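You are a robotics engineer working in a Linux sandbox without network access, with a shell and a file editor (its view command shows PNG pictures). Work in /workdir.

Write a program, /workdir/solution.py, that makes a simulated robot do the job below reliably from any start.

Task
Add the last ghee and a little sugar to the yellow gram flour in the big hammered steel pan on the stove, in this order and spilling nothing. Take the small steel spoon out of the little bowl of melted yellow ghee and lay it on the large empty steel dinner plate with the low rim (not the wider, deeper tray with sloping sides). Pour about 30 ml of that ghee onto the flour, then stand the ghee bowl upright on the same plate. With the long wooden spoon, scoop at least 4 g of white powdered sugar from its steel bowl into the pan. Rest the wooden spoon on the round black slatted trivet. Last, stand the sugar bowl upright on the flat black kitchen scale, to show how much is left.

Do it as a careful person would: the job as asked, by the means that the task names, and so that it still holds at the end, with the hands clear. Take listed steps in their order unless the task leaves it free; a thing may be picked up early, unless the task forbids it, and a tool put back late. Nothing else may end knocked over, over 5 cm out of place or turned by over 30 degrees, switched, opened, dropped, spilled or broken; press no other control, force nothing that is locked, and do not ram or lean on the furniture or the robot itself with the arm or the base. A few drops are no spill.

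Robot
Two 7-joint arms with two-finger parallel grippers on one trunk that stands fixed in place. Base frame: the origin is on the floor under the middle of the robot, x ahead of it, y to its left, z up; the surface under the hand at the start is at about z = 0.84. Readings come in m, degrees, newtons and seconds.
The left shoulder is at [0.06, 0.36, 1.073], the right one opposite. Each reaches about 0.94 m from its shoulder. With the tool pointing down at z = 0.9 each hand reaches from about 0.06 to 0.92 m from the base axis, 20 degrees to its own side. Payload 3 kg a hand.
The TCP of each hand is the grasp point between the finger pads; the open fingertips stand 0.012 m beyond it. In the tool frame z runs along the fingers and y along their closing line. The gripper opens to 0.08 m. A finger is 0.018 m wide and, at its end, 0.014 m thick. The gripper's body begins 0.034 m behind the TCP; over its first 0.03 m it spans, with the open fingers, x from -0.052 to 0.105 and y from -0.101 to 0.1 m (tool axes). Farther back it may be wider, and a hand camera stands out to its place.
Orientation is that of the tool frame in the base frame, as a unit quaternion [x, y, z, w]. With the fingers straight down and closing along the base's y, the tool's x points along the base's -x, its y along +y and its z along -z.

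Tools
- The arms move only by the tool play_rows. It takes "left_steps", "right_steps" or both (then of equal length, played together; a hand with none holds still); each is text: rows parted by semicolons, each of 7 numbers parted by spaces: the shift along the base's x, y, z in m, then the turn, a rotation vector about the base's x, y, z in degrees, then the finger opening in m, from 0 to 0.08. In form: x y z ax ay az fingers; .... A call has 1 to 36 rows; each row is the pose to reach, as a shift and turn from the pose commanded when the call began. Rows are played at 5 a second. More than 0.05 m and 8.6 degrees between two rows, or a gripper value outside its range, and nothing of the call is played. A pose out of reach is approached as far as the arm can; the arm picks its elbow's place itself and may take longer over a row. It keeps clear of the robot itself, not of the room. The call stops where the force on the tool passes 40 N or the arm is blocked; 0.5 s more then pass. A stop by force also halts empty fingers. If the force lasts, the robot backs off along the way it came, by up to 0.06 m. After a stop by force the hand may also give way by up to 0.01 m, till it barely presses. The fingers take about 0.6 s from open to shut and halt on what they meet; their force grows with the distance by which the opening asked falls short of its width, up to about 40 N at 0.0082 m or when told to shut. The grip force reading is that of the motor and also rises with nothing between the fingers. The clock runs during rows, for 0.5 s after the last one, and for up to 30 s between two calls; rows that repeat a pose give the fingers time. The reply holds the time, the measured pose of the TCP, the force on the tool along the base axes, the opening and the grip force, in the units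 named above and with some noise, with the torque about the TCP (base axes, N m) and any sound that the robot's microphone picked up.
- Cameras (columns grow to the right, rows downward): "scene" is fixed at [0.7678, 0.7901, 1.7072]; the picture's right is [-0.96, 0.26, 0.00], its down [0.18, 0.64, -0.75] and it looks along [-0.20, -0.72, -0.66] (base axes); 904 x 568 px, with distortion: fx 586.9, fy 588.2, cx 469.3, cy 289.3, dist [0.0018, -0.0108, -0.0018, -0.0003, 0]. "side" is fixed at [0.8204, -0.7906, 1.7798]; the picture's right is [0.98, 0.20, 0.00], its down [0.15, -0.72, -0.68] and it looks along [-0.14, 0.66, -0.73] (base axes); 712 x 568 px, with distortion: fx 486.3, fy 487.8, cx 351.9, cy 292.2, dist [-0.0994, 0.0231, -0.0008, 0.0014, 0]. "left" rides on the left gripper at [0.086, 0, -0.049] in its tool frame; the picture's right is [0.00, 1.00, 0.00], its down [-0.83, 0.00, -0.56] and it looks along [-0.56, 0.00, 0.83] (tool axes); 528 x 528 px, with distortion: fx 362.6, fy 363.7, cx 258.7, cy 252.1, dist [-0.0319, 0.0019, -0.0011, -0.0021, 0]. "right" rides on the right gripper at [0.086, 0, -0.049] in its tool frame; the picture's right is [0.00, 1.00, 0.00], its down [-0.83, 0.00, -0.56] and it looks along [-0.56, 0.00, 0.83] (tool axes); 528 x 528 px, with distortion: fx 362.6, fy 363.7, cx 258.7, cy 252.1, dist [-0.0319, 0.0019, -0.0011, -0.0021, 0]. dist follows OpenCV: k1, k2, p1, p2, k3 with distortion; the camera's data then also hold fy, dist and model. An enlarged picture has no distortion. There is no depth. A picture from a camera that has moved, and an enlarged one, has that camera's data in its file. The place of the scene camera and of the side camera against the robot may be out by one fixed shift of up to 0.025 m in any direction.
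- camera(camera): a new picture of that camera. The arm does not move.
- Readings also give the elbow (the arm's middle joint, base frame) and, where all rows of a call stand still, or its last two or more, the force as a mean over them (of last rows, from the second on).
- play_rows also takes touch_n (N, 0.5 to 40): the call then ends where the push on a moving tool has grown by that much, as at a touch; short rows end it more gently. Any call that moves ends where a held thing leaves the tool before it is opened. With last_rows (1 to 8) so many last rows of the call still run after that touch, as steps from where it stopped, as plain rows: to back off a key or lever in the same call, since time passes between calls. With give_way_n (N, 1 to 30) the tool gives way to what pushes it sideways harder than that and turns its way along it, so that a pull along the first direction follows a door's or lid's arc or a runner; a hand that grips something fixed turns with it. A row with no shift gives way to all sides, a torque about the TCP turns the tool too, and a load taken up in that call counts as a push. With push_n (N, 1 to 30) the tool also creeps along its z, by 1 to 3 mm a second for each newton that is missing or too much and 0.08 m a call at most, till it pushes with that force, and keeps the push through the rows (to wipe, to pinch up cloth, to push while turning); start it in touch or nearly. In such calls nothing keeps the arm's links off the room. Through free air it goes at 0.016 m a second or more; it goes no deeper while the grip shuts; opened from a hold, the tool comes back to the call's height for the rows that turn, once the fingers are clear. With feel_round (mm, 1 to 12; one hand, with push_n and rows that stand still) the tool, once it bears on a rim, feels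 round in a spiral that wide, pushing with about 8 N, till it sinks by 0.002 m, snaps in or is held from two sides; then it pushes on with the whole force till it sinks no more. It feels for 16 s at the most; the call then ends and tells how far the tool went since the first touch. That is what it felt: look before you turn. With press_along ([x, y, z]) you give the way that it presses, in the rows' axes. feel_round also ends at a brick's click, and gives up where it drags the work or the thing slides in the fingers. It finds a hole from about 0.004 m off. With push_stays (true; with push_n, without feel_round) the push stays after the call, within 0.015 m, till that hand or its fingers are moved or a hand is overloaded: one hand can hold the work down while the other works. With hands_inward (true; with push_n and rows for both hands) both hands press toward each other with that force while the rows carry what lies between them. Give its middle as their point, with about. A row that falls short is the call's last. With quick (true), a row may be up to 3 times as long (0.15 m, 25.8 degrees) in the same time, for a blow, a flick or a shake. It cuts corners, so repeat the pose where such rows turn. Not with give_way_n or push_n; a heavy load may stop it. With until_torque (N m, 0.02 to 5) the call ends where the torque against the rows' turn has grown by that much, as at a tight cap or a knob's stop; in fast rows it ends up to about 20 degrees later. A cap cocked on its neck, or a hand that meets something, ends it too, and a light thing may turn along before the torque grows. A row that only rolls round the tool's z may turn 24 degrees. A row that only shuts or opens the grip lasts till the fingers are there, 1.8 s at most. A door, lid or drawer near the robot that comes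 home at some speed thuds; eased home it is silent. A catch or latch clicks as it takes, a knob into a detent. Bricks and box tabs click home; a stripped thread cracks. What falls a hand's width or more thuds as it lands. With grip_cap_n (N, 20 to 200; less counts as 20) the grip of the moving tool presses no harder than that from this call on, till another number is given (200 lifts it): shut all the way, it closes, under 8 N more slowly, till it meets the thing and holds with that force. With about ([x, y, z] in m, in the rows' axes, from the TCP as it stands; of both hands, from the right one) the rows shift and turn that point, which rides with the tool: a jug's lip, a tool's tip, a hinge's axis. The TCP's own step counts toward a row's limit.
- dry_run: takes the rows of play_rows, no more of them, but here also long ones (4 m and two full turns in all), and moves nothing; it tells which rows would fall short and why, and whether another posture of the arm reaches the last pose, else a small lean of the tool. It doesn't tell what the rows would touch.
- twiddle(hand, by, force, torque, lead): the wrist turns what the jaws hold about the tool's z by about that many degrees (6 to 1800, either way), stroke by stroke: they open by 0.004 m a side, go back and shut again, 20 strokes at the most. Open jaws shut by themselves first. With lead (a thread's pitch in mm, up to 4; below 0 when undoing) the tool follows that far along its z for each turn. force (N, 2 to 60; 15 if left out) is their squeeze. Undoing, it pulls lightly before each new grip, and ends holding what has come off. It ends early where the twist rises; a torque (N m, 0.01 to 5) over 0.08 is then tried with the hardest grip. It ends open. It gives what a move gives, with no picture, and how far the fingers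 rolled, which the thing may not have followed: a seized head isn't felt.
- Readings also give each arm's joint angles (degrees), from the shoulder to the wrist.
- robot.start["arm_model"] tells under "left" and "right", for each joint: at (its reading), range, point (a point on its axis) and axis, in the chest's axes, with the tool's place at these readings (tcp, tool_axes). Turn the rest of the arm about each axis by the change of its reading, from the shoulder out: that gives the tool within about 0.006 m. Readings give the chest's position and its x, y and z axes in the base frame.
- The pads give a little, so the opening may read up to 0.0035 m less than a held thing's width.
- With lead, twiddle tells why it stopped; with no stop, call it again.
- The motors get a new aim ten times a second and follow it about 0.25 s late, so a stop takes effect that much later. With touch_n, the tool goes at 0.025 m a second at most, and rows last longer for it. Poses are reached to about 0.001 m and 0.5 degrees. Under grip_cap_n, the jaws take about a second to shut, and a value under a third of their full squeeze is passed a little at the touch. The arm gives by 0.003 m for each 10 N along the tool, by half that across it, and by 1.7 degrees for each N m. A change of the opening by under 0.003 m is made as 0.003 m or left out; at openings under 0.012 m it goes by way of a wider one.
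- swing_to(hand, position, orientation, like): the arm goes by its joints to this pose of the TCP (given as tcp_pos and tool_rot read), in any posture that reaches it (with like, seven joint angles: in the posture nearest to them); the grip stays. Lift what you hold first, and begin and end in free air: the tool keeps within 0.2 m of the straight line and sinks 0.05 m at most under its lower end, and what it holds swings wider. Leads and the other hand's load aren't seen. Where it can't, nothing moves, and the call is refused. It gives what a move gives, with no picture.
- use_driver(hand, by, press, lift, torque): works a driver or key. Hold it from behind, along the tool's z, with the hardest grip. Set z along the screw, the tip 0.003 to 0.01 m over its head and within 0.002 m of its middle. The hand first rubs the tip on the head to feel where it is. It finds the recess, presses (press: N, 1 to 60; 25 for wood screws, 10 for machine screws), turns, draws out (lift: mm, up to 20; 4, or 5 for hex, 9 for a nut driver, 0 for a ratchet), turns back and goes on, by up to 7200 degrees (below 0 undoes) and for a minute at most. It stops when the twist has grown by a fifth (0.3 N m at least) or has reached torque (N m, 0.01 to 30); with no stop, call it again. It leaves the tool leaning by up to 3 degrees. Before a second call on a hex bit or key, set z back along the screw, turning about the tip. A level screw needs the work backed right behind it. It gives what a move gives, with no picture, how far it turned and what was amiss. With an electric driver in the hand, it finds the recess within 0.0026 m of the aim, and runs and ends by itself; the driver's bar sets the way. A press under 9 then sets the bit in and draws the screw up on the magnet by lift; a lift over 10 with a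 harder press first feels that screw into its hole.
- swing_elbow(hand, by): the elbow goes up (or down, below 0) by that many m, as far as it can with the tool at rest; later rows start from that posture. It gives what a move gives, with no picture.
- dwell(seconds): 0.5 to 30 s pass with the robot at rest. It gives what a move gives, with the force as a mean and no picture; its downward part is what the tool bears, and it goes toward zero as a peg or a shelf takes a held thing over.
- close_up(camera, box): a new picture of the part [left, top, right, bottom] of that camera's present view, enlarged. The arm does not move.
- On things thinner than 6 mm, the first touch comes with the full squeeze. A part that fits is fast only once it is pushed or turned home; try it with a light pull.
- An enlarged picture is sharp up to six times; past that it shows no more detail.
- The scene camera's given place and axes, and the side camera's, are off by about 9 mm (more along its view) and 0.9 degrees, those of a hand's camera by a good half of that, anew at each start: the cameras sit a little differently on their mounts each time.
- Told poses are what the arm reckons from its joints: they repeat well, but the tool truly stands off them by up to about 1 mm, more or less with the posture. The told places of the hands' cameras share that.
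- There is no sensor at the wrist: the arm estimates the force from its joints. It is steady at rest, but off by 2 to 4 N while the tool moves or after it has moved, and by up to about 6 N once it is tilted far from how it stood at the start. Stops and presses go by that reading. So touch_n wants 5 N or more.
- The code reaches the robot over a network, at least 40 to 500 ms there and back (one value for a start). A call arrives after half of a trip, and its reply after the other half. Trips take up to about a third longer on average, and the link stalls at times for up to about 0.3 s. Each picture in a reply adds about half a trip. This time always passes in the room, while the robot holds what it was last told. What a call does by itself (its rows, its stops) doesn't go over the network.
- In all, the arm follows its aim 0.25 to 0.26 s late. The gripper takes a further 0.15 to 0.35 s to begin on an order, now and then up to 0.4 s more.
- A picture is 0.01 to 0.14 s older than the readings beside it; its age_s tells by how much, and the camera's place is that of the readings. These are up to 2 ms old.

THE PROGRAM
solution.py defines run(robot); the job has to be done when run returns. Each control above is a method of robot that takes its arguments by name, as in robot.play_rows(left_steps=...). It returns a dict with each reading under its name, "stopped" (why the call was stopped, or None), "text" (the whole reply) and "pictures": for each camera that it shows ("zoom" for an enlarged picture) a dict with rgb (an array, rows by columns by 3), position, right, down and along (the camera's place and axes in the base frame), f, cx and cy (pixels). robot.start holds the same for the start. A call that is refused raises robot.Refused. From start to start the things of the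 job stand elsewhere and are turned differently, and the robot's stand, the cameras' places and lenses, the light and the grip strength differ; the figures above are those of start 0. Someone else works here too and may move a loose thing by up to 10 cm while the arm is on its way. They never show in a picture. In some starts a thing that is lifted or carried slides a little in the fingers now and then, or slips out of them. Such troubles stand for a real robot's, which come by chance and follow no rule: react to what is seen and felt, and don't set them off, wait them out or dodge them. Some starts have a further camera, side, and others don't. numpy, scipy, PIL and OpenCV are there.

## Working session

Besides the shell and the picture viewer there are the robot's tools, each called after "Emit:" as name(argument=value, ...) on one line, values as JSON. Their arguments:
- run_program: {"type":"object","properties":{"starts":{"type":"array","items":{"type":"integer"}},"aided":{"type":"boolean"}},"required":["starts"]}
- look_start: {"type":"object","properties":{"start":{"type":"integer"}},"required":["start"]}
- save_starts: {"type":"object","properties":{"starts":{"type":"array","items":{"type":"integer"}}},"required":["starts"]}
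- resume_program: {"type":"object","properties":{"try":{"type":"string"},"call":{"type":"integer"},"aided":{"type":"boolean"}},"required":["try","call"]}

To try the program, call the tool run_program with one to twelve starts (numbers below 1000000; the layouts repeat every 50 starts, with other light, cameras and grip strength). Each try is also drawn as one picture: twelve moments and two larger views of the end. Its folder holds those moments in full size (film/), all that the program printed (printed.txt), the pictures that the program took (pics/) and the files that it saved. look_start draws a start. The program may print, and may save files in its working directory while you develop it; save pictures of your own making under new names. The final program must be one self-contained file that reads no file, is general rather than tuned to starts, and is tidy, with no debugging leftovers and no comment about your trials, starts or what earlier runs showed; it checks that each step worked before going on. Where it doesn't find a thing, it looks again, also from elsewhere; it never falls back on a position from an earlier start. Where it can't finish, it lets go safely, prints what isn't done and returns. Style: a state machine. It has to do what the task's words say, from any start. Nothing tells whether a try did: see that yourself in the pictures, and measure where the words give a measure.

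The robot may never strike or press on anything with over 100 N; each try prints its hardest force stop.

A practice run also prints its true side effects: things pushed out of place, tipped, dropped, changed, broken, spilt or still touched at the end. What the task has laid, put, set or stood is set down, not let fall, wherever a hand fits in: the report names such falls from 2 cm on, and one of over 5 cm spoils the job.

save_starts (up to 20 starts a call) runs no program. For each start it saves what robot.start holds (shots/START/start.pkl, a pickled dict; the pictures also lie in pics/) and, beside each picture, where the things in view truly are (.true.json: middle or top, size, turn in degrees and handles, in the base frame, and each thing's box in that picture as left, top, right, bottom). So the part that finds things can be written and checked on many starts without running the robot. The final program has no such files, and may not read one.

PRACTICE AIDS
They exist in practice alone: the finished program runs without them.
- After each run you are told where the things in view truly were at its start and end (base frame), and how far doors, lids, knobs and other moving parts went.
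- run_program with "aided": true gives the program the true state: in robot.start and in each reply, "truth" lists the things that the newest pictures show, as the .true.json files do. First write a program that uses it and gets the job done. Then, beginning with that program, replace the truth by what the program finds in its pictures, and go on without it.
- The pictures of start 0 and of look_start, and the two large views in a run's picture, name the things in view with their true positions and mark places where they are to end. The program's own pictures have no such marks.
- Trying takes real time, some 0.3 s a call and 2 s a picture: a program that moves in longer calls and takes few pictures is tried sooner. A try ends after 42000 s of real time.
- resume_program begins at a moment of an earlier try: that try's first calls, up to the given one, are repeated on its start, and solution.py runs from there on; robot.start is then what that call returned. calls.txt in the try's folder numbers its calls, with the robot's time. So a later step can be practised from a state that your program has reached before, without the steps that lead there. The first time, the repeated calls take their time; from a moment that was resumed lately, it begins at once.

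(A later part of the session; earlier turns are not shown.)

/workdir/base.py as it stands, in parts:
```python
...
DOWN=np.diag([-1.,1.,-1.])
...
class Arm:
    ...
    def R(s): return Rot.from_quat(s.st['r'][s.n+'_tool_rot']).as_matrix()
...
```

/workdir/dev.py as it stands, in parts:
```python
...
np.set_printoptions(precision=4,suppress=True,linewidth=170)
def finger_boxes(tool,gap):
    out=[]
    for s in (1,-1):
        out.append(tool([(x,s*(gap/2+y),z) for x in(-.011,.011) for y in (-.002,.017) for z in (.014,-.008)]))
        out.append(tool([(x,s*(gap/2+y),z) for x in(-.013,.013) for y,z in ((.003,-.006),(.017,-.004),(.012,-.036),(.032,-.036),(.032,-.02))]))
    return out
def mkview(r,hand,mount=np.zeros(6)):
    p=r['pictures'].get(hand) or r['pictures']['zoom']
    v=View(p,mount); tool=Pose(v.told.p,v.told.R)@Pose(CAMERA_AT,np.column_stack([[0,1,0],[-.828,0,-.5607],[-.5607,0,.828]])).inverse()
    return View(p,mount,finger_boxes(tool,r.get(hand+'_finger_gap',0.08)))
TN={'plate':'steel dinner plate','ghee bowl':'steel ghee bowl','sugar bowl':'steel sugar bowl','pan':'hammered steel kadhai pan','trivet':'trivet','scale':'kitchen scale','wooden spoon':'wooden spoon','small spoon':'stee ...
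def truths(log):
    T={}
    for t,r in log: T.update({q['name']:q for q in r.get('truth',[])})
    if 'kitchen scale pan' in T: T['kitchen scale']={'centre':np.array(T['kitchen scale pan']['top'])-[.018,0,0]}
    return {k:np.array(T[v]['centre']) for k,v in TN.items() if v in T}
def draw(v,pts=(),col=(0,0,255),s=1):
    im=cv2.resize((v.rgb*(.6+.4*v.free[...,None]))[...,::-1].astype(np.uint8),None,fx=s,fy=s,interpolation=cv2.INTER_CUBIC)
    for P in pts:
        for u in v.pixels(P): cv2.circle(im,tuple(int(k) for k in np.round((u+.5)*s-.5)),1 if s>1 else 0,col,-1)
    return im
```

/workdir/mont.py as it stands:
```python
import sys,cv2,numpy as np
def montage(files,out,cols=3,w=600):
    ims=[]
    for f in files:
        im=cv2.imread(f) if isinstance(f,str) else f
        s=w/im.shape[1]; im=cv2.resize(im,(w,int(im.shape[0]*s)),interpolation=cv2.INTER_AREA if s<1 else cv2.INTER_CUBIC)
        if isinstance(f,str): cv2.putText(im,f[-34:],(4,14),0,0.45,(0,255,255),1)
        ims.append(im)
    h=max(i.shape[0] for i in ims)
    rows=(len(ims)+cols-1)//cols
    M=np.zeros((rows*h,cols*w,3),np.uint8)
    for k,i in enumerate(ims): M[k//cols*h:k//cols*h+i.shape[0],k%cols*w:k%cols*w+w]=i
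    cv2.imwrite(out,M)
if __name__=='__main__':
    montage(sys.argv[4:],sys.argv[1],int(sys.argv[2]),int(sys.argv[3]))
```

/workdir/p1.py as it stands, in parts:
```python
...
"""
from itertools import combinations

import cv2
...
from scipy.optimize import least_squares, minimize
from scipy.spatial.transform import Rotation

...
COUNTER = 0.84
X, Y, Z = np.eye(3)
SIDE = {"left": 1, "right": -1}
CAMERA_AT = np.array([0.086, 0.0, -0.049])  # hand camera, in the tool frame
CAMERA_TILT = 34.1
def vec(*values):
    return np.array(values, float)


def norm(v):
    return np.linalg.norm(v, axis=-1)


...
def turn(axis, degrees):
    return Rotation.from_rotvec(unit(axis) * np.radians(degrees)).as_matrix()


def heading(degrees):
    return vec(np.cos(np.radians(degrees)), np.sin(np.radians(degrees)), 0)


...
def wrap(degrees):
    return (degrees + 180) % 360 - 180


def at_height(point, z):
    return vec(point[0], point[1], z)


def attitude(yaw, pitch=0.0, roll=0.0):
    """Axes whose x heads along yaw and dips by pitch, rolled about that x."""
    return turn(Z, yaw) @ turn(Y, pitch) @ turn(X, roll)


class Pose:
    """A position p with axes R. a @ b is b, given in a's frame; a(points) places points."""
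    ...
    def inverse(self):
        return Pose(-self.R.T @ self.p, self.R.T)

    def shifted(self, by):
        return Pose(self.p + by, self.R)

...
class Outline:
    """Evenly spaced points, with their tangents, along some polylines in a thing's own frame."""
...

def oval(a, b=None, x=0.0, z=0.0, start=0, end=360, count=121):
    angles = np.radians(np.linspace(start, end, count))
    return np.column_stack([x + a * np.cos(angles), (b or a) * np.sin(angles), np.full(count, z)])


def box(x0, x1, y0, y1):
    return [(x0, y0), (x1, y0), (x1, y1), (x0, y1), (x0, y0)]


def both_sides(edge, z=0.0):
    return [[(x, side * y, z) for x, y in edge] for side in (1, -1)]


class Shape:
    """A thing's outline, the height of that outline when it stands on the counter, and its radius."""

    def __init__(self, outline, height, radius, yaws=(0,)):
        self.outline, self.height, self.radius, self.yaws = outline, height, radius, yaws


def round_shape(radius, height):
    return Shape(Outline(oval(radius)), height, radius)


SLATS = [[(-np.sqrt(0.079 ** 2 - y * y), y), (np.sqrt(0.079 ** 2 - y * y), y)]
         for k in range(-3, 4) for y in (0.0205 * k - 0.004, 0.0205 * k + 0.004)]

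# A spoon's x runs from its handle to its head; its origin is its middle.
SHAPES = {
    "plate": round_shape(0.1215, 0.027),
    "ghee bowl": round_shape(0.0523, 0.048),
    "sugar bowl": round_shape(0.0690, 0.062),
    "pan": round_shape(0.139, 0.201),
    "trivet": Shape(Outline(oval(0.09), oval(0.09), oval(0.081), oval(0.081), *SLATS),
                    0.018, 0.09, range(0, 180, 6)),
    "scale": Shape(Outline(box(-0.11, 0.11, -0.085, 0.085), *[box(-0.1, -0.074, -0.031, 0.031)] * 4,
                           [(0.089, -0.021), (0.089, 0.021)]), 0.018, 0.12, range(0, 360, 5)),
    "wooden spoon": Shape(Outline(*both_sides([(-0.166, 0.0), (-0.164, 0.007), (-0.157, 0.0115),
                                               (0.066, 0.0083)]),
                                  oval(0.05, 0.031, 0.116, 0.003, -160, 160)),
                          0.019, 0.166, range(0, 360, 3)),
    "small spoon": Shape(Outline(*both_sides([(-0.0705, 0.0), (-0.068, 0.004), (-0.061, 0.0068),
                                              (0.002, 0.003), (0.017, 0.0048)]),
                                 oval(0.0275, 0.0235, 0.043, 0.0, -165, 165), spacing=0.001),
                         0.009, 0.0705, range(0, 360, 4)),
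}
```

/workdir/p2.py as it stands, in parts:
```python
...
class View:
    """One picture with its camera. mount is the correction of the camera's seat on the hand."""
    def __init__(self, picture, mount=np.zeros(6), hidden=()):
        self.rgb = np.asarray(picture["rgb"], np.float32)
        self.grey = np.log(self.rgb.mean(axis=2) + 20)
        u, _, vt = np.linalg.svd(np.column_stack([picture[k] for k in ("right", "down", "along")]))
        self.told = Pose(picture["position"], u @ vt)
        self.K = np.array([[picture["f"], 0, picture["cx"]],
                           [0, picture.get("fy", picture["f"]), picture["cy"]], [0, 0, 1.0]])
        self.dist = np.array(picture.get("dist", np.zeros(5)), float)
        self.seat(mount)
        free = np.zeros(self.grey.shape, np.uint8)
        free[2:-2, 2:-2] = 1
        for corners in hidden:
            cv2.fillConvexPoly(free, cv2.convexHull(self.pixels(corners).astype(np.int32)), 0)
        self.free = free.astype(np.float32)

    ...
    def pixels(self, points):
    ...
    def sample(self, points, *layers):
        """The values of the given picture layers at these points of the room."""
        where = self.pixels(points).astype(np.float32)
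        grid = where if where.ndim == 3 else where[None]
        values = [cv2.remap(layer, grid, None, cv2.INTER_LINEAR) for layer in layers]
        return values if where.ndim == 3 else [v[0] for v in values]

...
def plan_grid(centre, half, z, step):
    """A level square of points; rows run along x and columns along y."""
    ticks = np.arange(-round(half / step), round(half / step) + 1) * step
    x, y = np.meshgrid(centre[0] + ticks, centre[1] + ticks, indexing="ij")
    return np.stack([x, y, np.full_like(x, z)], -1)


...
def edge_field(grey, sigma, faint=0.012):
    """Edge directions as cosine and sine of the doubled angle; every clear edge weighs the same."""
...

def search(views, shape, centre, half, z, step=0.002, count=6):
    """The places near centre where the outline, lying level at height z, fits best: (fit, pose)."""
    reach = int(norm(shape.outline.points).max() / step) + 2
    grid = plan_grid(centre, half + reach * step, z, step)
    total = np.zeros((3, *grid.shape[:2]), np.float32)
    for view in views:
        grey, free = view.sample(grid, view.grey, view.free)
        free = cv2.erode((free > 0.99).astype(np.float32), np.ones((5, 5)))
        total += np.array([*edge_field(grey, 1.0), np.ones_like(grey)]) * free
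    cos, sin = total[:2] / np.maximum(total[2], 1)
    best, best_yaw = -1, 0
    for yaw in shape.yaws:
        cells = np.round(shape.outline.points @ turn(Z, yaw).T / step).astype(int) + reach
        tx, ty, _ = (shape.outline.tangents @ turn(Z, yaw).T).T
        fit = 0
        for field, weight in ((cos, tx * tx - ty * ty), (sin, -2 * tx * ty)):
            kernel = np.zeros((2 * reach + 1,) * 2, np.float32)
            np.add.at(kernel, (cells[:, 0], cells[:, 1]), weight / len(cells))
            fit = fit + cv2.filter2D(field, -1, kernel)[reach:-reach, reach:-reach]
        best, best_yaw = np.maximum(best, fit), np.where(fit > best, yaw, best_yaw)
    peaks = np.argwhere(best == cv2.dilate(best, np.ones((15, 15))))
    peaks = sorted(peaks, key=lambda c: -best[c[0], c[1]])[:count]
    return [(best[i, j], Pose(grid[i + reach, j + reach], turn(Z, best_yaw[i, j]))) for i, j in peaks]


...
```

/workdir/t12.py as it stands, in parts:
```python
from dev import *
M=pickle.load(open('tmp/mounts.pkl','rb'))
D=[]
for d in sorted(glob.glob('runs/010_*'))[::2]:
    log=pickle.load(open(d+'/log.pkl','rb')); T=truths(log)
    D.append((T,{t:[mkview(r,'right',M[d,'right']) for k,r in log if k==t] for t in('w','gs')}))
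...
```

```bash
cd /workdir; python3 - <<'E'
s=open('p1.py').read()
a=s.index('class Shape:')
s=s[:a]+'''class Shape:
    """A thing's outline and how far its body reaches below that.

    yaws are the turns that look different. rests are the ways it may lie: the height of its
    origin above the floor and its pitch, the first for lying flat.
    """

    def __init__(self, outline, depth, yaws=(0,), rests=None):
        self.outline, self.depth, self.yaws = outline, depth, yaws
        self.rests = rests or [(depth, 0)]
        self.body = np.vstack([outline.points[::3], outline.points[::3] - depth * Z])


SLATS = [[(-np.sqrt(0.079 ** 2 - y * y), y), (np.sqrt(0.079 ** 2 - y * y), y)]
         for k in range(-3, 4) for y in (0.0205 * k - 0.004, 0.0205 * k + 0.004)]
WOODEN_HANDLE = both_sides([(-0.168, 0), (-0.166, 0.007), (-0.159, 0.0115), (0.067, 0.0085)])
SMALL_HANDLE = both_sides([(-0.071, 0), (-0.0685, 0.0042), (-0.0615, 0.007), (0.002, 0.003),
                           (0.0155, 0.0049)])
WOODEN_HEAD, WOODEN_TIP = 0.117 * X, 0.167 * X

# A spoon's x runs from its handle to its head, and the scale's away from its display.
SHAPES = {
    "plate": Shape(Outline(oval(0.1215)), 0.027),
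    "ghee bowl": Shape(Outline(oval(0.0526)), 0.048),
    "sugar bowl": Shape(Outline(oval(0.069)), 0.062),
    "pan": Shape(Outline(oval(0.139)), 0.201),
    "trivet": Shape(Outline(*[oval(0.09), oval(0.081)] * 2, *SLATS), 0.018, range(0, 180, 6)),
    "scale": Shape(Outline(box(-0.11, 0.11, -0.085, 0.085), *[box(-0.1, -0.074, -0.031, 0.031)] * 4,
                           [(0.089, -0.021), (0.089, 0.021)]), 0.018, range(0, 360, 5)),
    "wooden spoon": Shape(Outline(*WOODEN_HANDLE, oval(0.05, 0.0315, WOODEN_HEAD[0], 160)),
                          0.007, range(0, 360, 3), [(0.007, -1.3), (0.0225, 6)]),
    "small spoon": Shape(Outline(*SMALL_HANDLE, oval(0.0278, 0.0233, 0.043, 165), spacing=0.001),
                         0.009, range(0, 360, 4), [(0.008, -1), (0.0394, 29)]),
}

# The stove, from the middle of the pan on it: its front edge, its knobs, and the other pots.
STOVE = Outline([(-0.157, 0.2, 0.92), (-0.157, -0.75, 0.92)],
                [(-0.197, -0.145, 0.91), (-0.197, -0.41, 0.91)],
                [(-0.11, -0.15, 1.07), (-0.11, -0.75, 1.07)], spacing=0.008).points

# Inside of the ghee bowl: depth under the rim, radius there, and millilitres up to there.
GHEE_DEPTH, GHEE_RADIUS, GHEE_VOLUME = np.array([
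    (0.0200, 0.0469, 154), (0.0300, 0.0446, 86), (0.0354, 0.0429, 53.5), (0.0380, 0.0410, 40.5),
    (0.0402, 0.0387, 30.5), (0.0427, 0.0343, 17.5), (0.0445, 0.0317, 8.5), (0.0463, 0.030, 0)]).T
# What the ghee bowl keeps (ml) after a few seconds at a tilt (degrees).
KEPT_VOLUME, KEPT_AT_TILT = np.array([(1, 80), (8.5, 66), (15.5, 60), (22, 56), (30, 52), (46, 45),
                                      (60, 40), (95, 29)]).T


def block(xs, ys, zs):
    """Points that fill a box."""
    ticks = [np.linspace(*ends, int(abs(ends[1] - ends[0]) / 0.015) + 2) for ends in (xs, ys, zs)]
    return np.stack(np.meshgrid(*ticks), -1).reshape(-1, 3)


@cache
def hand_parts(opening):
    """Convex parts of a hand in the tool frame: four for the fingers, then those of its body."""
    fingers = [block((-x, x), (side * (opening / 2 + inner), side * (opening / 2 + outer)), zs)
               for x, inner, outer, zs in ((0.01, 0, 0.019, (-0.01, 0.012)),
                                           (0.013, 0.004, 0.034, (-0.036, -0.012)))
               for side in (1, -1)]
    return fingers + [block((-0.02, 0.02), (-0.1, 0.1), (-0.036, -0.05)),
                      block((-0.051, -0.026), (-0.04, 0.04), (-0.054, -0.068)),
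                      block((0.075, 0.103), (-0.022, 0.022), (-0.058, -0.072)),
                      block((-0.06, 0.06), (-0.06, 0.06), (-0.13, -0.131))]
'''
s=s.replace('''def oval(a, b=None, x=0.0, z=0.0, start=0, end=360, count=121):
    angles = np.radians(np.linspace(start, end, count))
    return np.column_stack([x + a * np.cos(angles), (b or a) * np.sin(angles), np.full(count, z)])
''','''def oval(a, b=None, x=0.0, half_arc=180):
    angles = np.radians(np.linspace(-half_arc, half_arc, 121))
    return np.column_stack([x + a * np.cos(angles), (b or a) * np.sin(angles)])
''')
s=s.replace('''def both_sides(edge, z=0.0):
    return [[(x, side * y, z) for x, y in edge] for side in (1, -1)]''','''def both_sides(edge):
    return [[(x, side * y) for x, y in edge] for side in (1, -1)]''')
s=s.replace('from itertools import combinations\n','from collections import Counter\nfrom functools import cache\nfrom itertools import combinations, product\n')
s=s.replace('from scipy.spatial.transform','from scipy.spatial import cKDTree\nfrom scipy.spatial.transform')
s=s.replace('''SIDE = {"left": 1, "right": -1}\n''','''DOWN = np.diag([-1.0, 1.0, -1.0])  # tool axes with the fingers down and the camera toward the robot\n''')
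open('p1.py','w').write(s)

s=open('p2.py').read()
a=s.index('def search(')
s=s[:a]+'''def search(views, shape, centre, half, z, pitch, step=0.002, count=6):
    """The poses near centre, at height z, where the outline fits best: (fit, pose) for each."""
    middle, eye = at_height(centre, z), views[0].pose.p

    def shadow(points):
        """Where points of a pitched outline at the middle appear on the level plane."""
        sight = middle + points - eye
        return eye + sight * ((z - eye[2]) / sight[:, 2:]) - middle

    reach = int(1.3 * norm(shape.outline.points).max() / step) + 2
    grid = plan_grid(centre, half + reach * step, z, step)
    total = np.zeros((3, *grid.shape[:2]), np.float32)
    for view in views[:1] if abs(pitch) > 10 else views:
        grey, free = view.sample(grid, view.grey, view.free)
        free = cv2.erode((free > 0.99).astype(np.float32), np.ones((5, 5)))
        total += np.array([*edge_field(grey, 1.0), np.ones_like(grey)]) * free
    cos, sin = total[:2] / np.maximum(total[2], 1)
    best, best_yaw = -1, 0
    for yaw in shape.yaws:
        axes = attitude(yaw, pitch).T
        cells = np.round(shadow(shape.outline.points @ axes) / step).astype(int) + reach
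        cells = cells.clip(0, 2 * reach)
        tx, ty, _ = (shape.outline.tangents @ axes).T
        fit = 0
        for field, weight in ((cos, tx * tx - ty * ty), (sin, -2 * tx * ty)):
            kernel = np.zeros((2 * reach + 1,) * 2, np.float32)
            np.add.at(kernel, (cells[:, 0], cells[:, 1]), weight / len(cells))
            fit = fit + cv2.filter2D(field, -1, kernel)[reach:-reach, reach:-reach]
        best, best_yaw = np.maximum(best, fit), np.where(fit > best, yaw, best_yaw)
    peaks = np.argwhere(best == cv2.dilate(best, np.ones((15, 15))))
    peaks = sorted(peaks, key=lambda c: -best[c[0], c[1]])[:count]
    return [(best[i, j], Pose(grid[i + reach, j + reach], attitude(best_yaw[i, j], pitch)))
            for i, j in peaks]


def outline_fit(views, fields, outline, poses):
    """How well an outline lies on the pictures' edges at each pose; about 1 for a perfect fit."""
    points = np.array([pose(outline.points) for pose in poses])
    ahead = np.array([pose(outline.points + 0.0005 * outline.tangents) for pose in poses])
    total = seen = 0
    for view, field in zip(views, fields):
        u, v = np.moveaxis(view.pixels(ahead) - view.pixels(points), -1, 0)
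        cos, sin, free = view.sample(points, *field, view.free)
        total += (free * (cos * (v * v - u * u) - sin * 2 * u * v) / (u * u + v * v + 1e-9)).sum(1)
        seen += free.sum(1)
    return total / np.maximum(seen, 0.5 * len(outline.points) * len(views))


def refine(views, outline, pose_of, steps, likely, sigmas, starts=None):
    """Adjusts the offsets that pose_of turns into a pose until the outline fits: (fit, pose).

    It begins at the best of starts, or at no offset; likely holds the offsets' usual sizes.
    """
    steps = np.array(steps, float)
    trials = np.zeros((1, len(steps))) if starts is None else np.array(starts, float)
    for sigma in sigmas:
        fields = [edge_field(view.grey, sigma) for view in views]

        def badness(offsets):
            fit = outline_fit(views, fields, outline, [pose_of(one) for one in offsets])
            return 0.05 * norm(offsets / likely) ** 2 - fit

        start = trials[badness(trials).argmin()] / steps
        simplex = start + np.vstack([np.zeros(len(steps)), np.eye(len(steps))])
        trials = steps * minimize(lambda x: badness(x[None] * steps)[0], start, method="Nelder-Mead",
                                  options={"initial_simplex": simplex, "xatol": 0.05,
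                                           "fatol": 1e-3, "maxfev": 600}).x[None]
    pose = pose_of(trials[0])
    return outline_fit(views, fields, outline, [pose])[0], pose


def refine_resting(views, name, rough):
    """The exact pose of a thing at rest. Only a spoon's height and pitch are open."""
    free = 5 if "spoon" in name else 3 if len(SHAPES[name].yaws) > 1 else 2

    def pose_of(offsets):
        x, y, yaw, z, pitch = np.pad(offsets, (0, 5 - free))
        return Pose(rough.p + (x, y, z), attitude(rough.yaw + yaw, rough.pitch + pitch))

    return refine(views, SHAPES[name].outline, pose_of, vec(0.002, 0.002, 1.5, 0.003, 2)[:free],
                  vec(0.03, 0.03, 20, 0.012, 8)[:free], (2.5, 1.2))


def fit_in_hand(view, name, tool, expected):
    """The pose of a held thing, which may have slid or turned between the pads: (fit, pose)."""
    hold = tool.inverse() @ expected

    def pose_of(offsets):
        spin = Rotation.from_rotvec(offsets[3:], degrees=True).as_matrix()
        return tool @ Pose(offsets[:3], spin) @ hold

    slides = np.linspace(-0.012, 0.012, 9)
    return refine([view], SHAPES[name].outline, pose_of, (0.001, 0.001, 0.001, 1, 1, 1),
                  vec(0.012, 0.002, 0.012, 3, 20, 3), (5, 2.5) if "bowl" in name else (3, 1.2),
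                  list(product(slides, [0], slides, [0], range(-24, 25), [0])))


def still_there(view, name, pose):
    """Whether a close view shows the thing where it is thought to be."""
    shifts = np.linspace(-0.003, 0.003, 5)
    fit, _ = refine([view], SHAPES[name].outline, lambda v: pose.shifted(v), [0.001] * 3,
                    vec(0.003, 0.003, 0.003), (3,), list(product(shifts, shifts, [0])))
    DEBUG.append(("still", name, fit))
    return fit > 0.3


def disc(centre, radius, z):
    points = plan_grid(centre, radius, z, radius / 14).reshape(-1, 3)
    return points[norm(points - at_height(centre, z)) < radius]


def is_yellow(rgb):
    r, g, b = np.moveaxis(rgb, -1, 0)
    return (b < 0.68 * g) & (g > 0.72 * r) & (g > 40)


def is_orange(rgb):
    r, g, b = np.moveaxis(rgb, -1, 0)
    return (r > 1.15 * g) & (r > 1.35 * b) & (r > 55)


def is_white(rgb):
    return (rgb.min(axis=-1) > 0.72 * rgb.max(axis=-1)) & (rgb.mean(axis=-1) > 95)


def is_dark(rgb):
    return rgb.mean(axis=-1) < 110


def share(views, points, test):
    """The share of these points that pass a colour test, in the view where it is largest."""
    colours = [view.colours(points) for view in views]
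    return max([test(c).mean() for c in colours if len(c) > 0.4 * len(points)], default=0.0)


def looks_right(name, views, pose):
    """Whether the colours inside a fitted outline are those of the named thing."""
    p = pose.p
    if name == "ghee bowl":
        return share(views, disc(p, 0.034, p[2] - 0.037), is_yellow) > 0.2
    if name == "sugar bowl":
        return share(views, disc(p, 0.045, p[2] - 0.025), is_white) > 0.5
    if name == "pan":
        return share(views, disc(p, 0.08, p[2] - 0.02), is_yellow) > 0.35
    if name == "plate":
        return share(views, disc(p, 0.095, p[2] - 0.024), lambda rgb: rgb.mean(axis=-1) > 70) > 0.4
    if name == "trivet":
        return share(views, disc(p, 0.08, p[2]), is_dark) > 0.5
    if name == "scale":
        display = pose(plan_grid((-0.087, -0.021), 0.008, 0, 0.002).reshape(-1, 3))
        return share(views, display, lambda rgb: rgb[:, 1] > 90) > 0.5
    handle = pose(np.outer(np.linspace(0.1, 0.9, 40), SHAPES[name].outline.points[0]))
    return (share(views, handle, is_orange) > 0.5) == (name == "wooden spoon")


def find(name, views, centre, half, floors=(COUNTER,)):
    """The pose of a thing that rests near centre on a floor of one of these heights, or None."""
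    shape, found = SHAPES[name], []
    for floor, (height, pitch) in product(floors, shape.rests):
        rough = [pose for fit, pose in search(views, shape, centre, half, floor + height, pitch)
                 if fit > 0.2 and looks_right(name, views, pose)]
        found += [refine_resting(views, name, pose) for pose in rough[:2]]
    fit, pose = max(found, key=lambda pair: pair[0], default=(0, None))
    DEBUG.append((name, *sorted((round(f, 2) for f, _ in found), reverse=True)))
    return pose if fit > 0.4 else None


def ghee_volume(views, bowl):
    """Millilitres in the bowl, from the height up to which its inner wall looks yellow."""
    depth, angle = np.meshgrid(np.arange(0.02, 0.0455, 0.0001), np.radians(np.arange(0, 360, 2)))
    radius = np.interp(depth, GHEE_DEPTH, GHEE_RADIUS)
    wall = np.stack([radius * np.cos(angle), radius * np.sin(angle), -depth], -1)
    heights, votes = [], []
    for view in views:
        sight = bowl.inverse()(view.pose.p) - wall
        through_rim = norm((wall + sight * (depth / sight[..., 2])[..., None])[..., :2]) < 0.049
        rgb, free = view.sample(bowl(wall), view.rgb + 8, view.free)
        seen = through_rim & (free > 0.99)
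        heights.append(bowl(wall[seen])[:, 2])
        votes.append(np.where(rgb[seen][:, 2] < 0.58 * rgb[seen][:, 1], 1, -1))
    heights, votes = np.concatenate(heights), np.concatenate(votes)
    order = np.argsort(heights)
    level = heights[order][np.cumsum(votes[order]).argmax()]
    return np.interp((bowl.p[2] - level) / bowl.R[2, 2], GHEE_DEPTH, GHEE_VOLUME)


def sugar_cover(view, spoon):
    """The share of the wooden spoon's head that is covered with sugar."""
    head = WOODEN_HEAD + disc((0, 0), 1.0, 0) * (0.044, 0.026, 0)
    return share([view], spoon(head), lambda rgb: rgb[:, 2] > 0.8 * rgb[:, 0])
DEBUG=[]
'''
open('p2.py','w').write(s)

s=open('dev.py').read()
a=s.index('def finger_boxes'); b=s.index('def mkview')
s=s[:a]+"def finger_boxes(tool,gap): return [tool(p) for p in hand_parts(round(gap,3))[:4]]\ndef tool_of(r,h): return Pose(r[h+'_tcp_pos'],Rotation.from_quat(r[h+'_tool_rot']).as_matrix())\n"+s[b:]
open('dev.py','w').write(s)
E
cat > t13.py <<'E'
from dev import *
M=pickle.load(open('tmp/mounts.pkl','rb'))
def rep(p,T,R):
    if p is None: return 'NONE'
    return f"{np.round((p.p-T)*1e3,1)} {wrap(p.yaw-R[0]):.1f} {p.pitch-R[1]:.1f} {DEBUG[-1][1:]}".replace('np.float64','').replace('np.float32','')
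for d in sorted(glob.glob('runs/010_*')):
    log=pickle.load(open(d+'/log.pkl','rb')); T=truths(log)
    V={t:[mkview(r,'right',M[d,'right']) for k,r in log if k==t] for t in('w','gs')}
    S=[mkview(r,h,M[d,h]) for h,tag in (('left','L'),('right','R')) for t,r in log if t in(tag,'start')]
    w=T['wooden spoon']+.0035*attitude(90,6)[:,2]; s=T['small spoon']+.005*attitude(40,29)[:,2]
    t0=time.time()
    print(d[-3:],'survey',rep(find('wooden spoon',S,T['plate'],.35),w,(90,6)),round(time.time()-t0)); t0=time.time()
    print('    wood',rep(find('wooden spoon',V['w'],w+.01,.13),w,(90,6)),round(time.time()-t0)); t0=time.time()
    print('   small',rep(find('small spoon',V['gs'],T['ghee bowl'],.13),s,(40,29)),round(time.time()-t0),end=' ')
    b=find('ghee bowl',V['gs'],T['ghee bowl'],.1)
    print('ml',[round(float(ghee_volume(v,b))) for v in (V['gs'],V['gs'][:1],V['gs'][1:])])
E
python3 t13.py
```

```text
101 survey [ 0.5 -0.   0.1] -0.0 -0.5 ((1.57), (1.56)) 6
    wood [-0.5  1.4 -0.9] 0.0 -0.2 ((1.54), (1.53), (0.83)) 3
   small [-0.5  0.4  0.5] -0.2 -0.5 ((1.42), (0.53), (0.53), (0.43)) 1 ml [56, 55, 57]
102 survey [-0.8  0.7 -1.8] -0.1 -0.9 ((1.59), (1.57)) 5
    wood [-1.   0.3  1. ] 0.1 -0.1 ((1.63), (1.62), (0.85)) 3
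   small [-0.5 -0.7  0.4] -0.2 -0.7 ((1.52), (0.73), (0.52), (0.42)) 1 ml [54, 55, 54]
103 survey [ 2.   1.5 -1.7] 0.1 -0.5 ((1.54), (1.52)) 5
    wood [0.4 1.  0.8] -0.4 -0.1 ((1.66), (1.65), (0.73)) 3
   small [ 0.9  0.8 -0.4] -0.7 -0.7 ((1.45), (0.79), (0.54), (0.53)) 1 ml [60, 60, 60]
106 survey [-1.5  1.1 -4.2] -0.6 -1.2 ((1.24), (1.23), (0.75), (0.72)) 5
    wood [-1.8  0.6  1. ] 0.0 0.1 ((1.64), (1.64), (0.89)) 3
   small [-0.8  0.8 -0.6] -0.2 -0.5 ((1.54), (0.6), (0.52), (0.46)) 1 ml [58, 62, 56]
107 survey [-1.1  1.7 -4.7] -0.3 -1.7 ((1.5), (1.48)) 5
    wood [-1.8  0.4  1. ] -0.0 -0.0 ((1.56), (1.55), (0.75), (0.52)) 3
   small [-1.  -0.  -0.9] -0.2 -0.9 ((1.43), (0.52), (0.51), (0.51)) 1 ml [52, 53, 51]
108 survey [-0.1 -0.4 -0.6] -0.0 -0.1 ((1.22), (1.22), (1.19)) 6
    wood [-0.1  0.8  1. ] -0.0 0.1 ((1.71), (1.71), (0.87)) 3
   small [0.5 0.  0.6] -0.3 -0.6 ((1.55), (0.56), (0.51), (0.43)) 1 ml [55, 55, 54]
114 survey [ 1.2 -0.2 -0.7] -0.4 -0.5 ((1.11), (1.11), (1.08)) 5
    wood [0.3 0.5 1.1] 0.1 -0.1 ((1.62), (1.62), (0.85), (0.51)) 3
   small [0.6 0.6 0.2] -0.1 -0.9 ((1.46), (0.61), (0.5), (0.44)) 1 ml [54, 54, 54]
119 survey [0.1 0.8 0.4] 0.1 -0.4 ((1.58), (1.54)) 4
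    wood [0.8 0.4 0.8] -0.0 -0.1 ((1.64), (1.64), (0.81)) 3
   small [ 1.3 -0.1  0.4] -0.3 -0.8 ((1.53), (0.75), (0.52), (0.49)) 1 ml [57, 60, 55]
124 survey [-0.1  0.2 -0. ] 0.2 -0.3 ((1.52), (1.49), (0.82), (0.79)) 5
    wood [ 0.6 -0.7  0.6] -0.1 -0.1 ((1.53), (1.53), (0.76), (0.52)) 3
   small [ 0.6 -0.6 -0.1] -0.3 -0.7 ((1.43), (0.7), (0.52), (0.43)) 1 ml [59, 66, 57]
130 survey [-0.4  0.5 -3.6] -0.1 -1.9 ((1.62), (1.59)) 5
    wood [0.1 0.  1.3] 0.1 -0.0 ((1.73), (1.73), (0.85)) 3
   small [ 0.1 -0.8  0.7] -0.1 -0.8 ((1.57), (0.6), (0.56), (0.52)) 1 ml [52, 52, 52]
133 survey [-0.3  1.4 -2.4] -0.0 -1.6 ((1.58), (1.57)) 5
    wood [0.  0.1 1.6] -0.1 -0.1 ((1.63), (1.63), (0.81)) 3
   small [-0.  -0.5  0.7] -0.3 -0.9 ((1.46), (0.84), (0.68), (0.55)) 1 ml [54, 54, 54]
136 survey [-1.5  1.3  1.3] 0.2 -0.3 ((1.57), (1.55)) 5
    wood [-0.8 -0.1  0.9] 0.0 -0.1 ((1.65), (1.64), (0.89)) 3
   small [-0.5  0.1  1. ] -0.4 -0.5 ((1.54), (0.63), (0.53), (0.48)) 1 ml [58, 62, 58]
```

```bash
cd /workdir
cat > t14.py <<'E'
from dev import *
ML=np.r_[.002,.002,.0015,np.radians([.03,.04,-.16])]
MR=np.r_[-.002,-.0019,.0012,np.radians([.44,.1,.07])]
log=pickle.load(open('runs/008_start0/log.pkl','rb'))
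grip=Pose((0,.0495,-.011),turn(X,-13)@np.diag([1.,-1,-1]))
ims=[]
for k,r in log:
    if k in('held0','held1','pourh'):
        v=mkview(r,'left',ML); tool=tool_of(r,'left'); e=tool@grip.inverse(); t0=time.time()
        for off in (Pose((0,0,0)),Pose((.004,0,-.006),turn(Y,12))):
            fit,p=fit_in_hand(v,'ghee bowl',tool,tool@off@grip.inverse())
            d=e.inverse()@p
            print(k,round(fit,2),d.p*1e3,(d.R[:,2]*57.3)[:2],'ml',ghee_volume([v],p) if p.tilt<10 else '',round(time.time()-t0,1))
        ims.append(draw(v,[p(SHAPES['ghee bowl'].outline.points)]))
for k,r in log:
    if k in('lv','lv2'):
        v=mkview(r,'left',ML); p=find('ghee bowl',[v],(.445,.39),.05,[.858])
        print(k,DEBUG[-1],p and round(ghee_volume([v],p),1),end='; ')
print()
a=pickle.load(open('runs/009_start0/log.pkl','rb')); b=pickle.load(open('runs/006_start0/log.pkl','rb'))
for lg,name,P in ((a,'wooden spoon',Pose([.447,.092,.8625],attitude(90,6))),(b,'small spoon',Pose(vec(.611,-.071,.875)+.005*attitude(40,29)[:,2],attitude(40,28.3)))):
    v=mkview([r for k,r in lg if k=='at'][0],'right',MR)
    for sh in ((0,0,0),(.015,0,0),(0,.03,0),(.05,.05,0)): still_there(v,name,P.shifted(vec(*sh))); print(DEBUG[-1],end=' ')
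    print(); ims.append(draw(v,[P(SHAPES[name].outline.points)]))
v=mkview([r for k,r in b if k=='p'][0],'right',MR); p=find('small spoon',[v],(.43,-.12),.13,[.843]); print(DEBUG[-1],p.p,p.yaw,p.pitch); ims.append(draw(v,[p(SHAPES['small spoon'].outline.points[::3])]))
for k,r in a:
    if k=='s':
        v=mkview(r,'left',ML); tool=tool_of(r,'right'); g=Pose((.167-.27,0,.005),turn(Y,-25)@DOWN); e=tool@g.inverse()
        fit,p=fit_in_hand(v,'wooden spoon',tool,e); d=e.inverse()@p
        print(round(fit,2),d.p*1e3,d.pitch,d.yaw,'tip',p(WOODEN_TIP),sugar_cover(v,p))
ims.append(draw(v,[p(SHAPES['wooden spoon'].outline.points)]))
montage(ims,'tmp/m.jpg',4,450)
E
python3 t14.py
```

```text
Traceback (most recent call last):
  File "/workdir/t14.py", line 9, in <module>
    v=mkview(r,'left',ML); tool=tool_of(r,'left'); e=tool@grip.inverse(); t0=time.time()
                                ~~~~~~~^^^^^^^^^^
  File "/workdir/dev.py", line 6, in tool_of
    def tool_of(r,h): return Pose(r[h+'_tcp_pos'],Rotation.from_quat(r[h+'_tool_rot']).as_matrix())
                                  ~^^^^^^^^^^^^^^
KeyError: 'left_tcp_pos'
```

View /workdir/tmp/m.jpg

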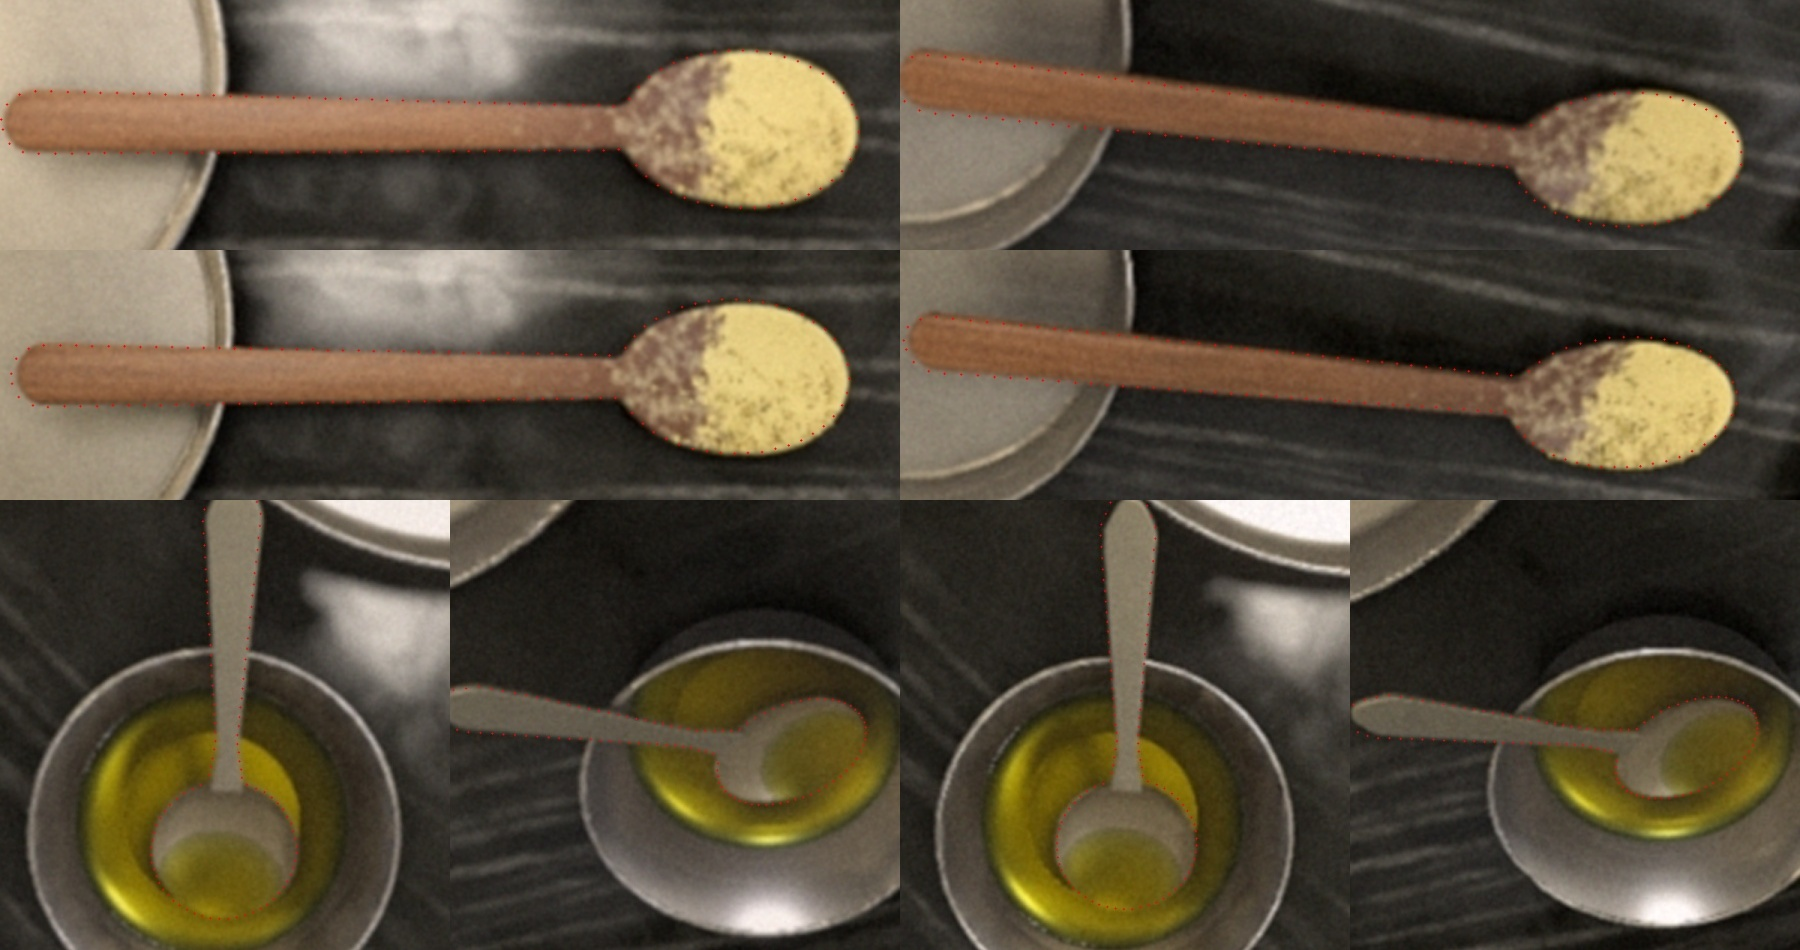

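```bash
cd /workdir; python3 - <<'E'
s=open('dev.py').read()
a=s.index('def tool_of'); b=s.index('TN=')
s=s[:a]+'''def tool_of(r,hand):
    v=View(r['pictures'].get(hand) or r['pictures']['zoom'])
    c,s=np.cos(np.radians(34.1)),np.sin(np.radians(34.1))
    return v.told@Pose(CAMERA_AT,np.column_stack([[0,1,0],[-c,0,-s],[-s,0,c]])).inverse()
def mkview(r,hand,mount=np.zeros(6),gap=.08):
    p=r['pictures'].get(hand) or r['pictures']['zoom']
    return View(p,mount,finger_boxes(tool_of(r,hand),gap) if hand in r['pictures'] else ())
'''+s[b:]
open('dev.py','w').write(s)
s=open('t14.py').read()
s=s.replace("v=mkview(r,'left',ML); tool=tool_of(r,'left')","v=mkview(r,'left',ML,.003); tool=tool_of(r,'left')").replace("[0],'right',MR)\n    for sh","[0],'right',MR,.045 if 'woo' in name else .035)\n    for sh")
s=s.replace("""for k,r in a:
    if k=='s':
        v=mkview(r,'left',ML); tool=tool_of(r,'right'); g=Pose((.167-.27,0,.005),turn(Y,-25)@DOWN); e=tool@g.inverse()""","""for (k,r),(x,z,pi) in zip([q for q in a if q[0]=='s'],[(-.02,.915,45),(.005,.858,45),(.048,.86,27),(.05,.9,8),(.045,.92,0)]):
    if k=='s':
        v=mkview(r,'left',ML); g=Pose((.167-.27,0,.002),turn(Y,-25)@DOWN); e=Pose(vec(.585,.203,z)+x*heading(50),attitude(50,pi))@Pose(-WOODEN_TIP); tool=e@g""")
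open('t14.py','w').write(s)
E
python3 t14.py 2>&1 | sed 's/np.float64//g; s/np.float32//g'
```

```text
held0 1.02 [-8.7655  0.2168 -2.7194] [5.0494 0.2724] ml 57.19729253562552 0.4
held0 1.05 [-6.0451  0.3845 -1.5233] [3.9917 0.7448] ml 56.35004120621275 0.6
held1 0.88 [-2.0527  1.5272 -0.0742] [ 1.635  -0.0349] ml 53.903521176377424 0.3
held1 0.93 [-1.5689  2.341   0.2125] [1.0132 0.7585] ml 54.24273797719631 0.5
pourh 0.87 [-7.9123 -1.4743 -2.6014] [3.0127 0.4607] ml  0.3
pourh 0.85 [-3.6602  0.55   -0.4205] [0.7643 1.221 ] ml  0.5
pourh 0.85 [-7.6703  0.3858 -2.3368] [3.7534 0.0131] ml  0.3
pourh 0.85 [-3.8046  0.7904 -0.4412] [1.9241 0.7326] ml  0.5
lv ('ghee bowl', (1.27)) 55.9; lv2 ('ghee bowl', (1.34), (0.21)) 52.0; lv ('ghee bowl', (1.31)) 31.0; lv2 ('ghee bowl', (1.37)) 29.5; lv ('ghee bowl', (1.32)) 18.0; lv2 ('ghee bowl', (1.35)) 17.0; lv ('ghee bowl', (1.21)) 13.5; lv2 ('ghee bowl', (1.31)) 13.0; lv ('ghee bowl', (1.26)) 9.0; lv2 ('ghee bowl', (1.34)) 9.0; lv ('ghee bowl', (1.3)) 4.3; lv2 ('ghee bowl', (1.32)) 4.3; lv ('ghee bowl',) None; lv2 ('ghee bowl',) None; 
('still', 'wooden spoon', (1.0103463495911151)) ('still', 'wooden spoon', (0.5892438646895879)) ('still', 'wooden spoon', (1.0675683202737378)) ('still', 'wooden spoon', (0.59252029161361)) 
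('still', 'small spoon', (1.5830564614817502)) ('still', 'small spoon', (0.29752187980235295)) ('still', 'small spoon', (0.023607188286562455)) ('still', 'small spoon', (0.0)) 
('small spoon', (1.57), (1.38), (0.76), (0.58)) [ 0.3751 -0.12    0.8512] 91.65228057085936 -0.008384003081073566
0.75 [ 0.8058  2.7613 -1.9315] 2.0236374194762634 1.1808208720583706 tip [0.5641 0.1878 0.909 ] 0.0
0.9 [-0.2087  3.857  -6.2954] 0.6264467668466073 1.5174784809571318 tip [0.5781 0.2076 0.8525] 0.009852216748768473
0.88 [ -6.4284   2.7315 -10.6539] 4.618767842077352 1.3138850672762052 tip [0.5998 0.2308 0.8417] 0.28407224958949095
0.58 [-5.1044  3.084  33.8899] -20.51200826258498 1.1555147810575743 tip [0.6106 0.2432 0.9937] 0.6059113300492611
1.0 [ 2.656   0.3758 37.374 ] -23.737167446944305 0.25488663200847506 tip [0.6057 0.2294 1.0246] 0.4466338259441708
```

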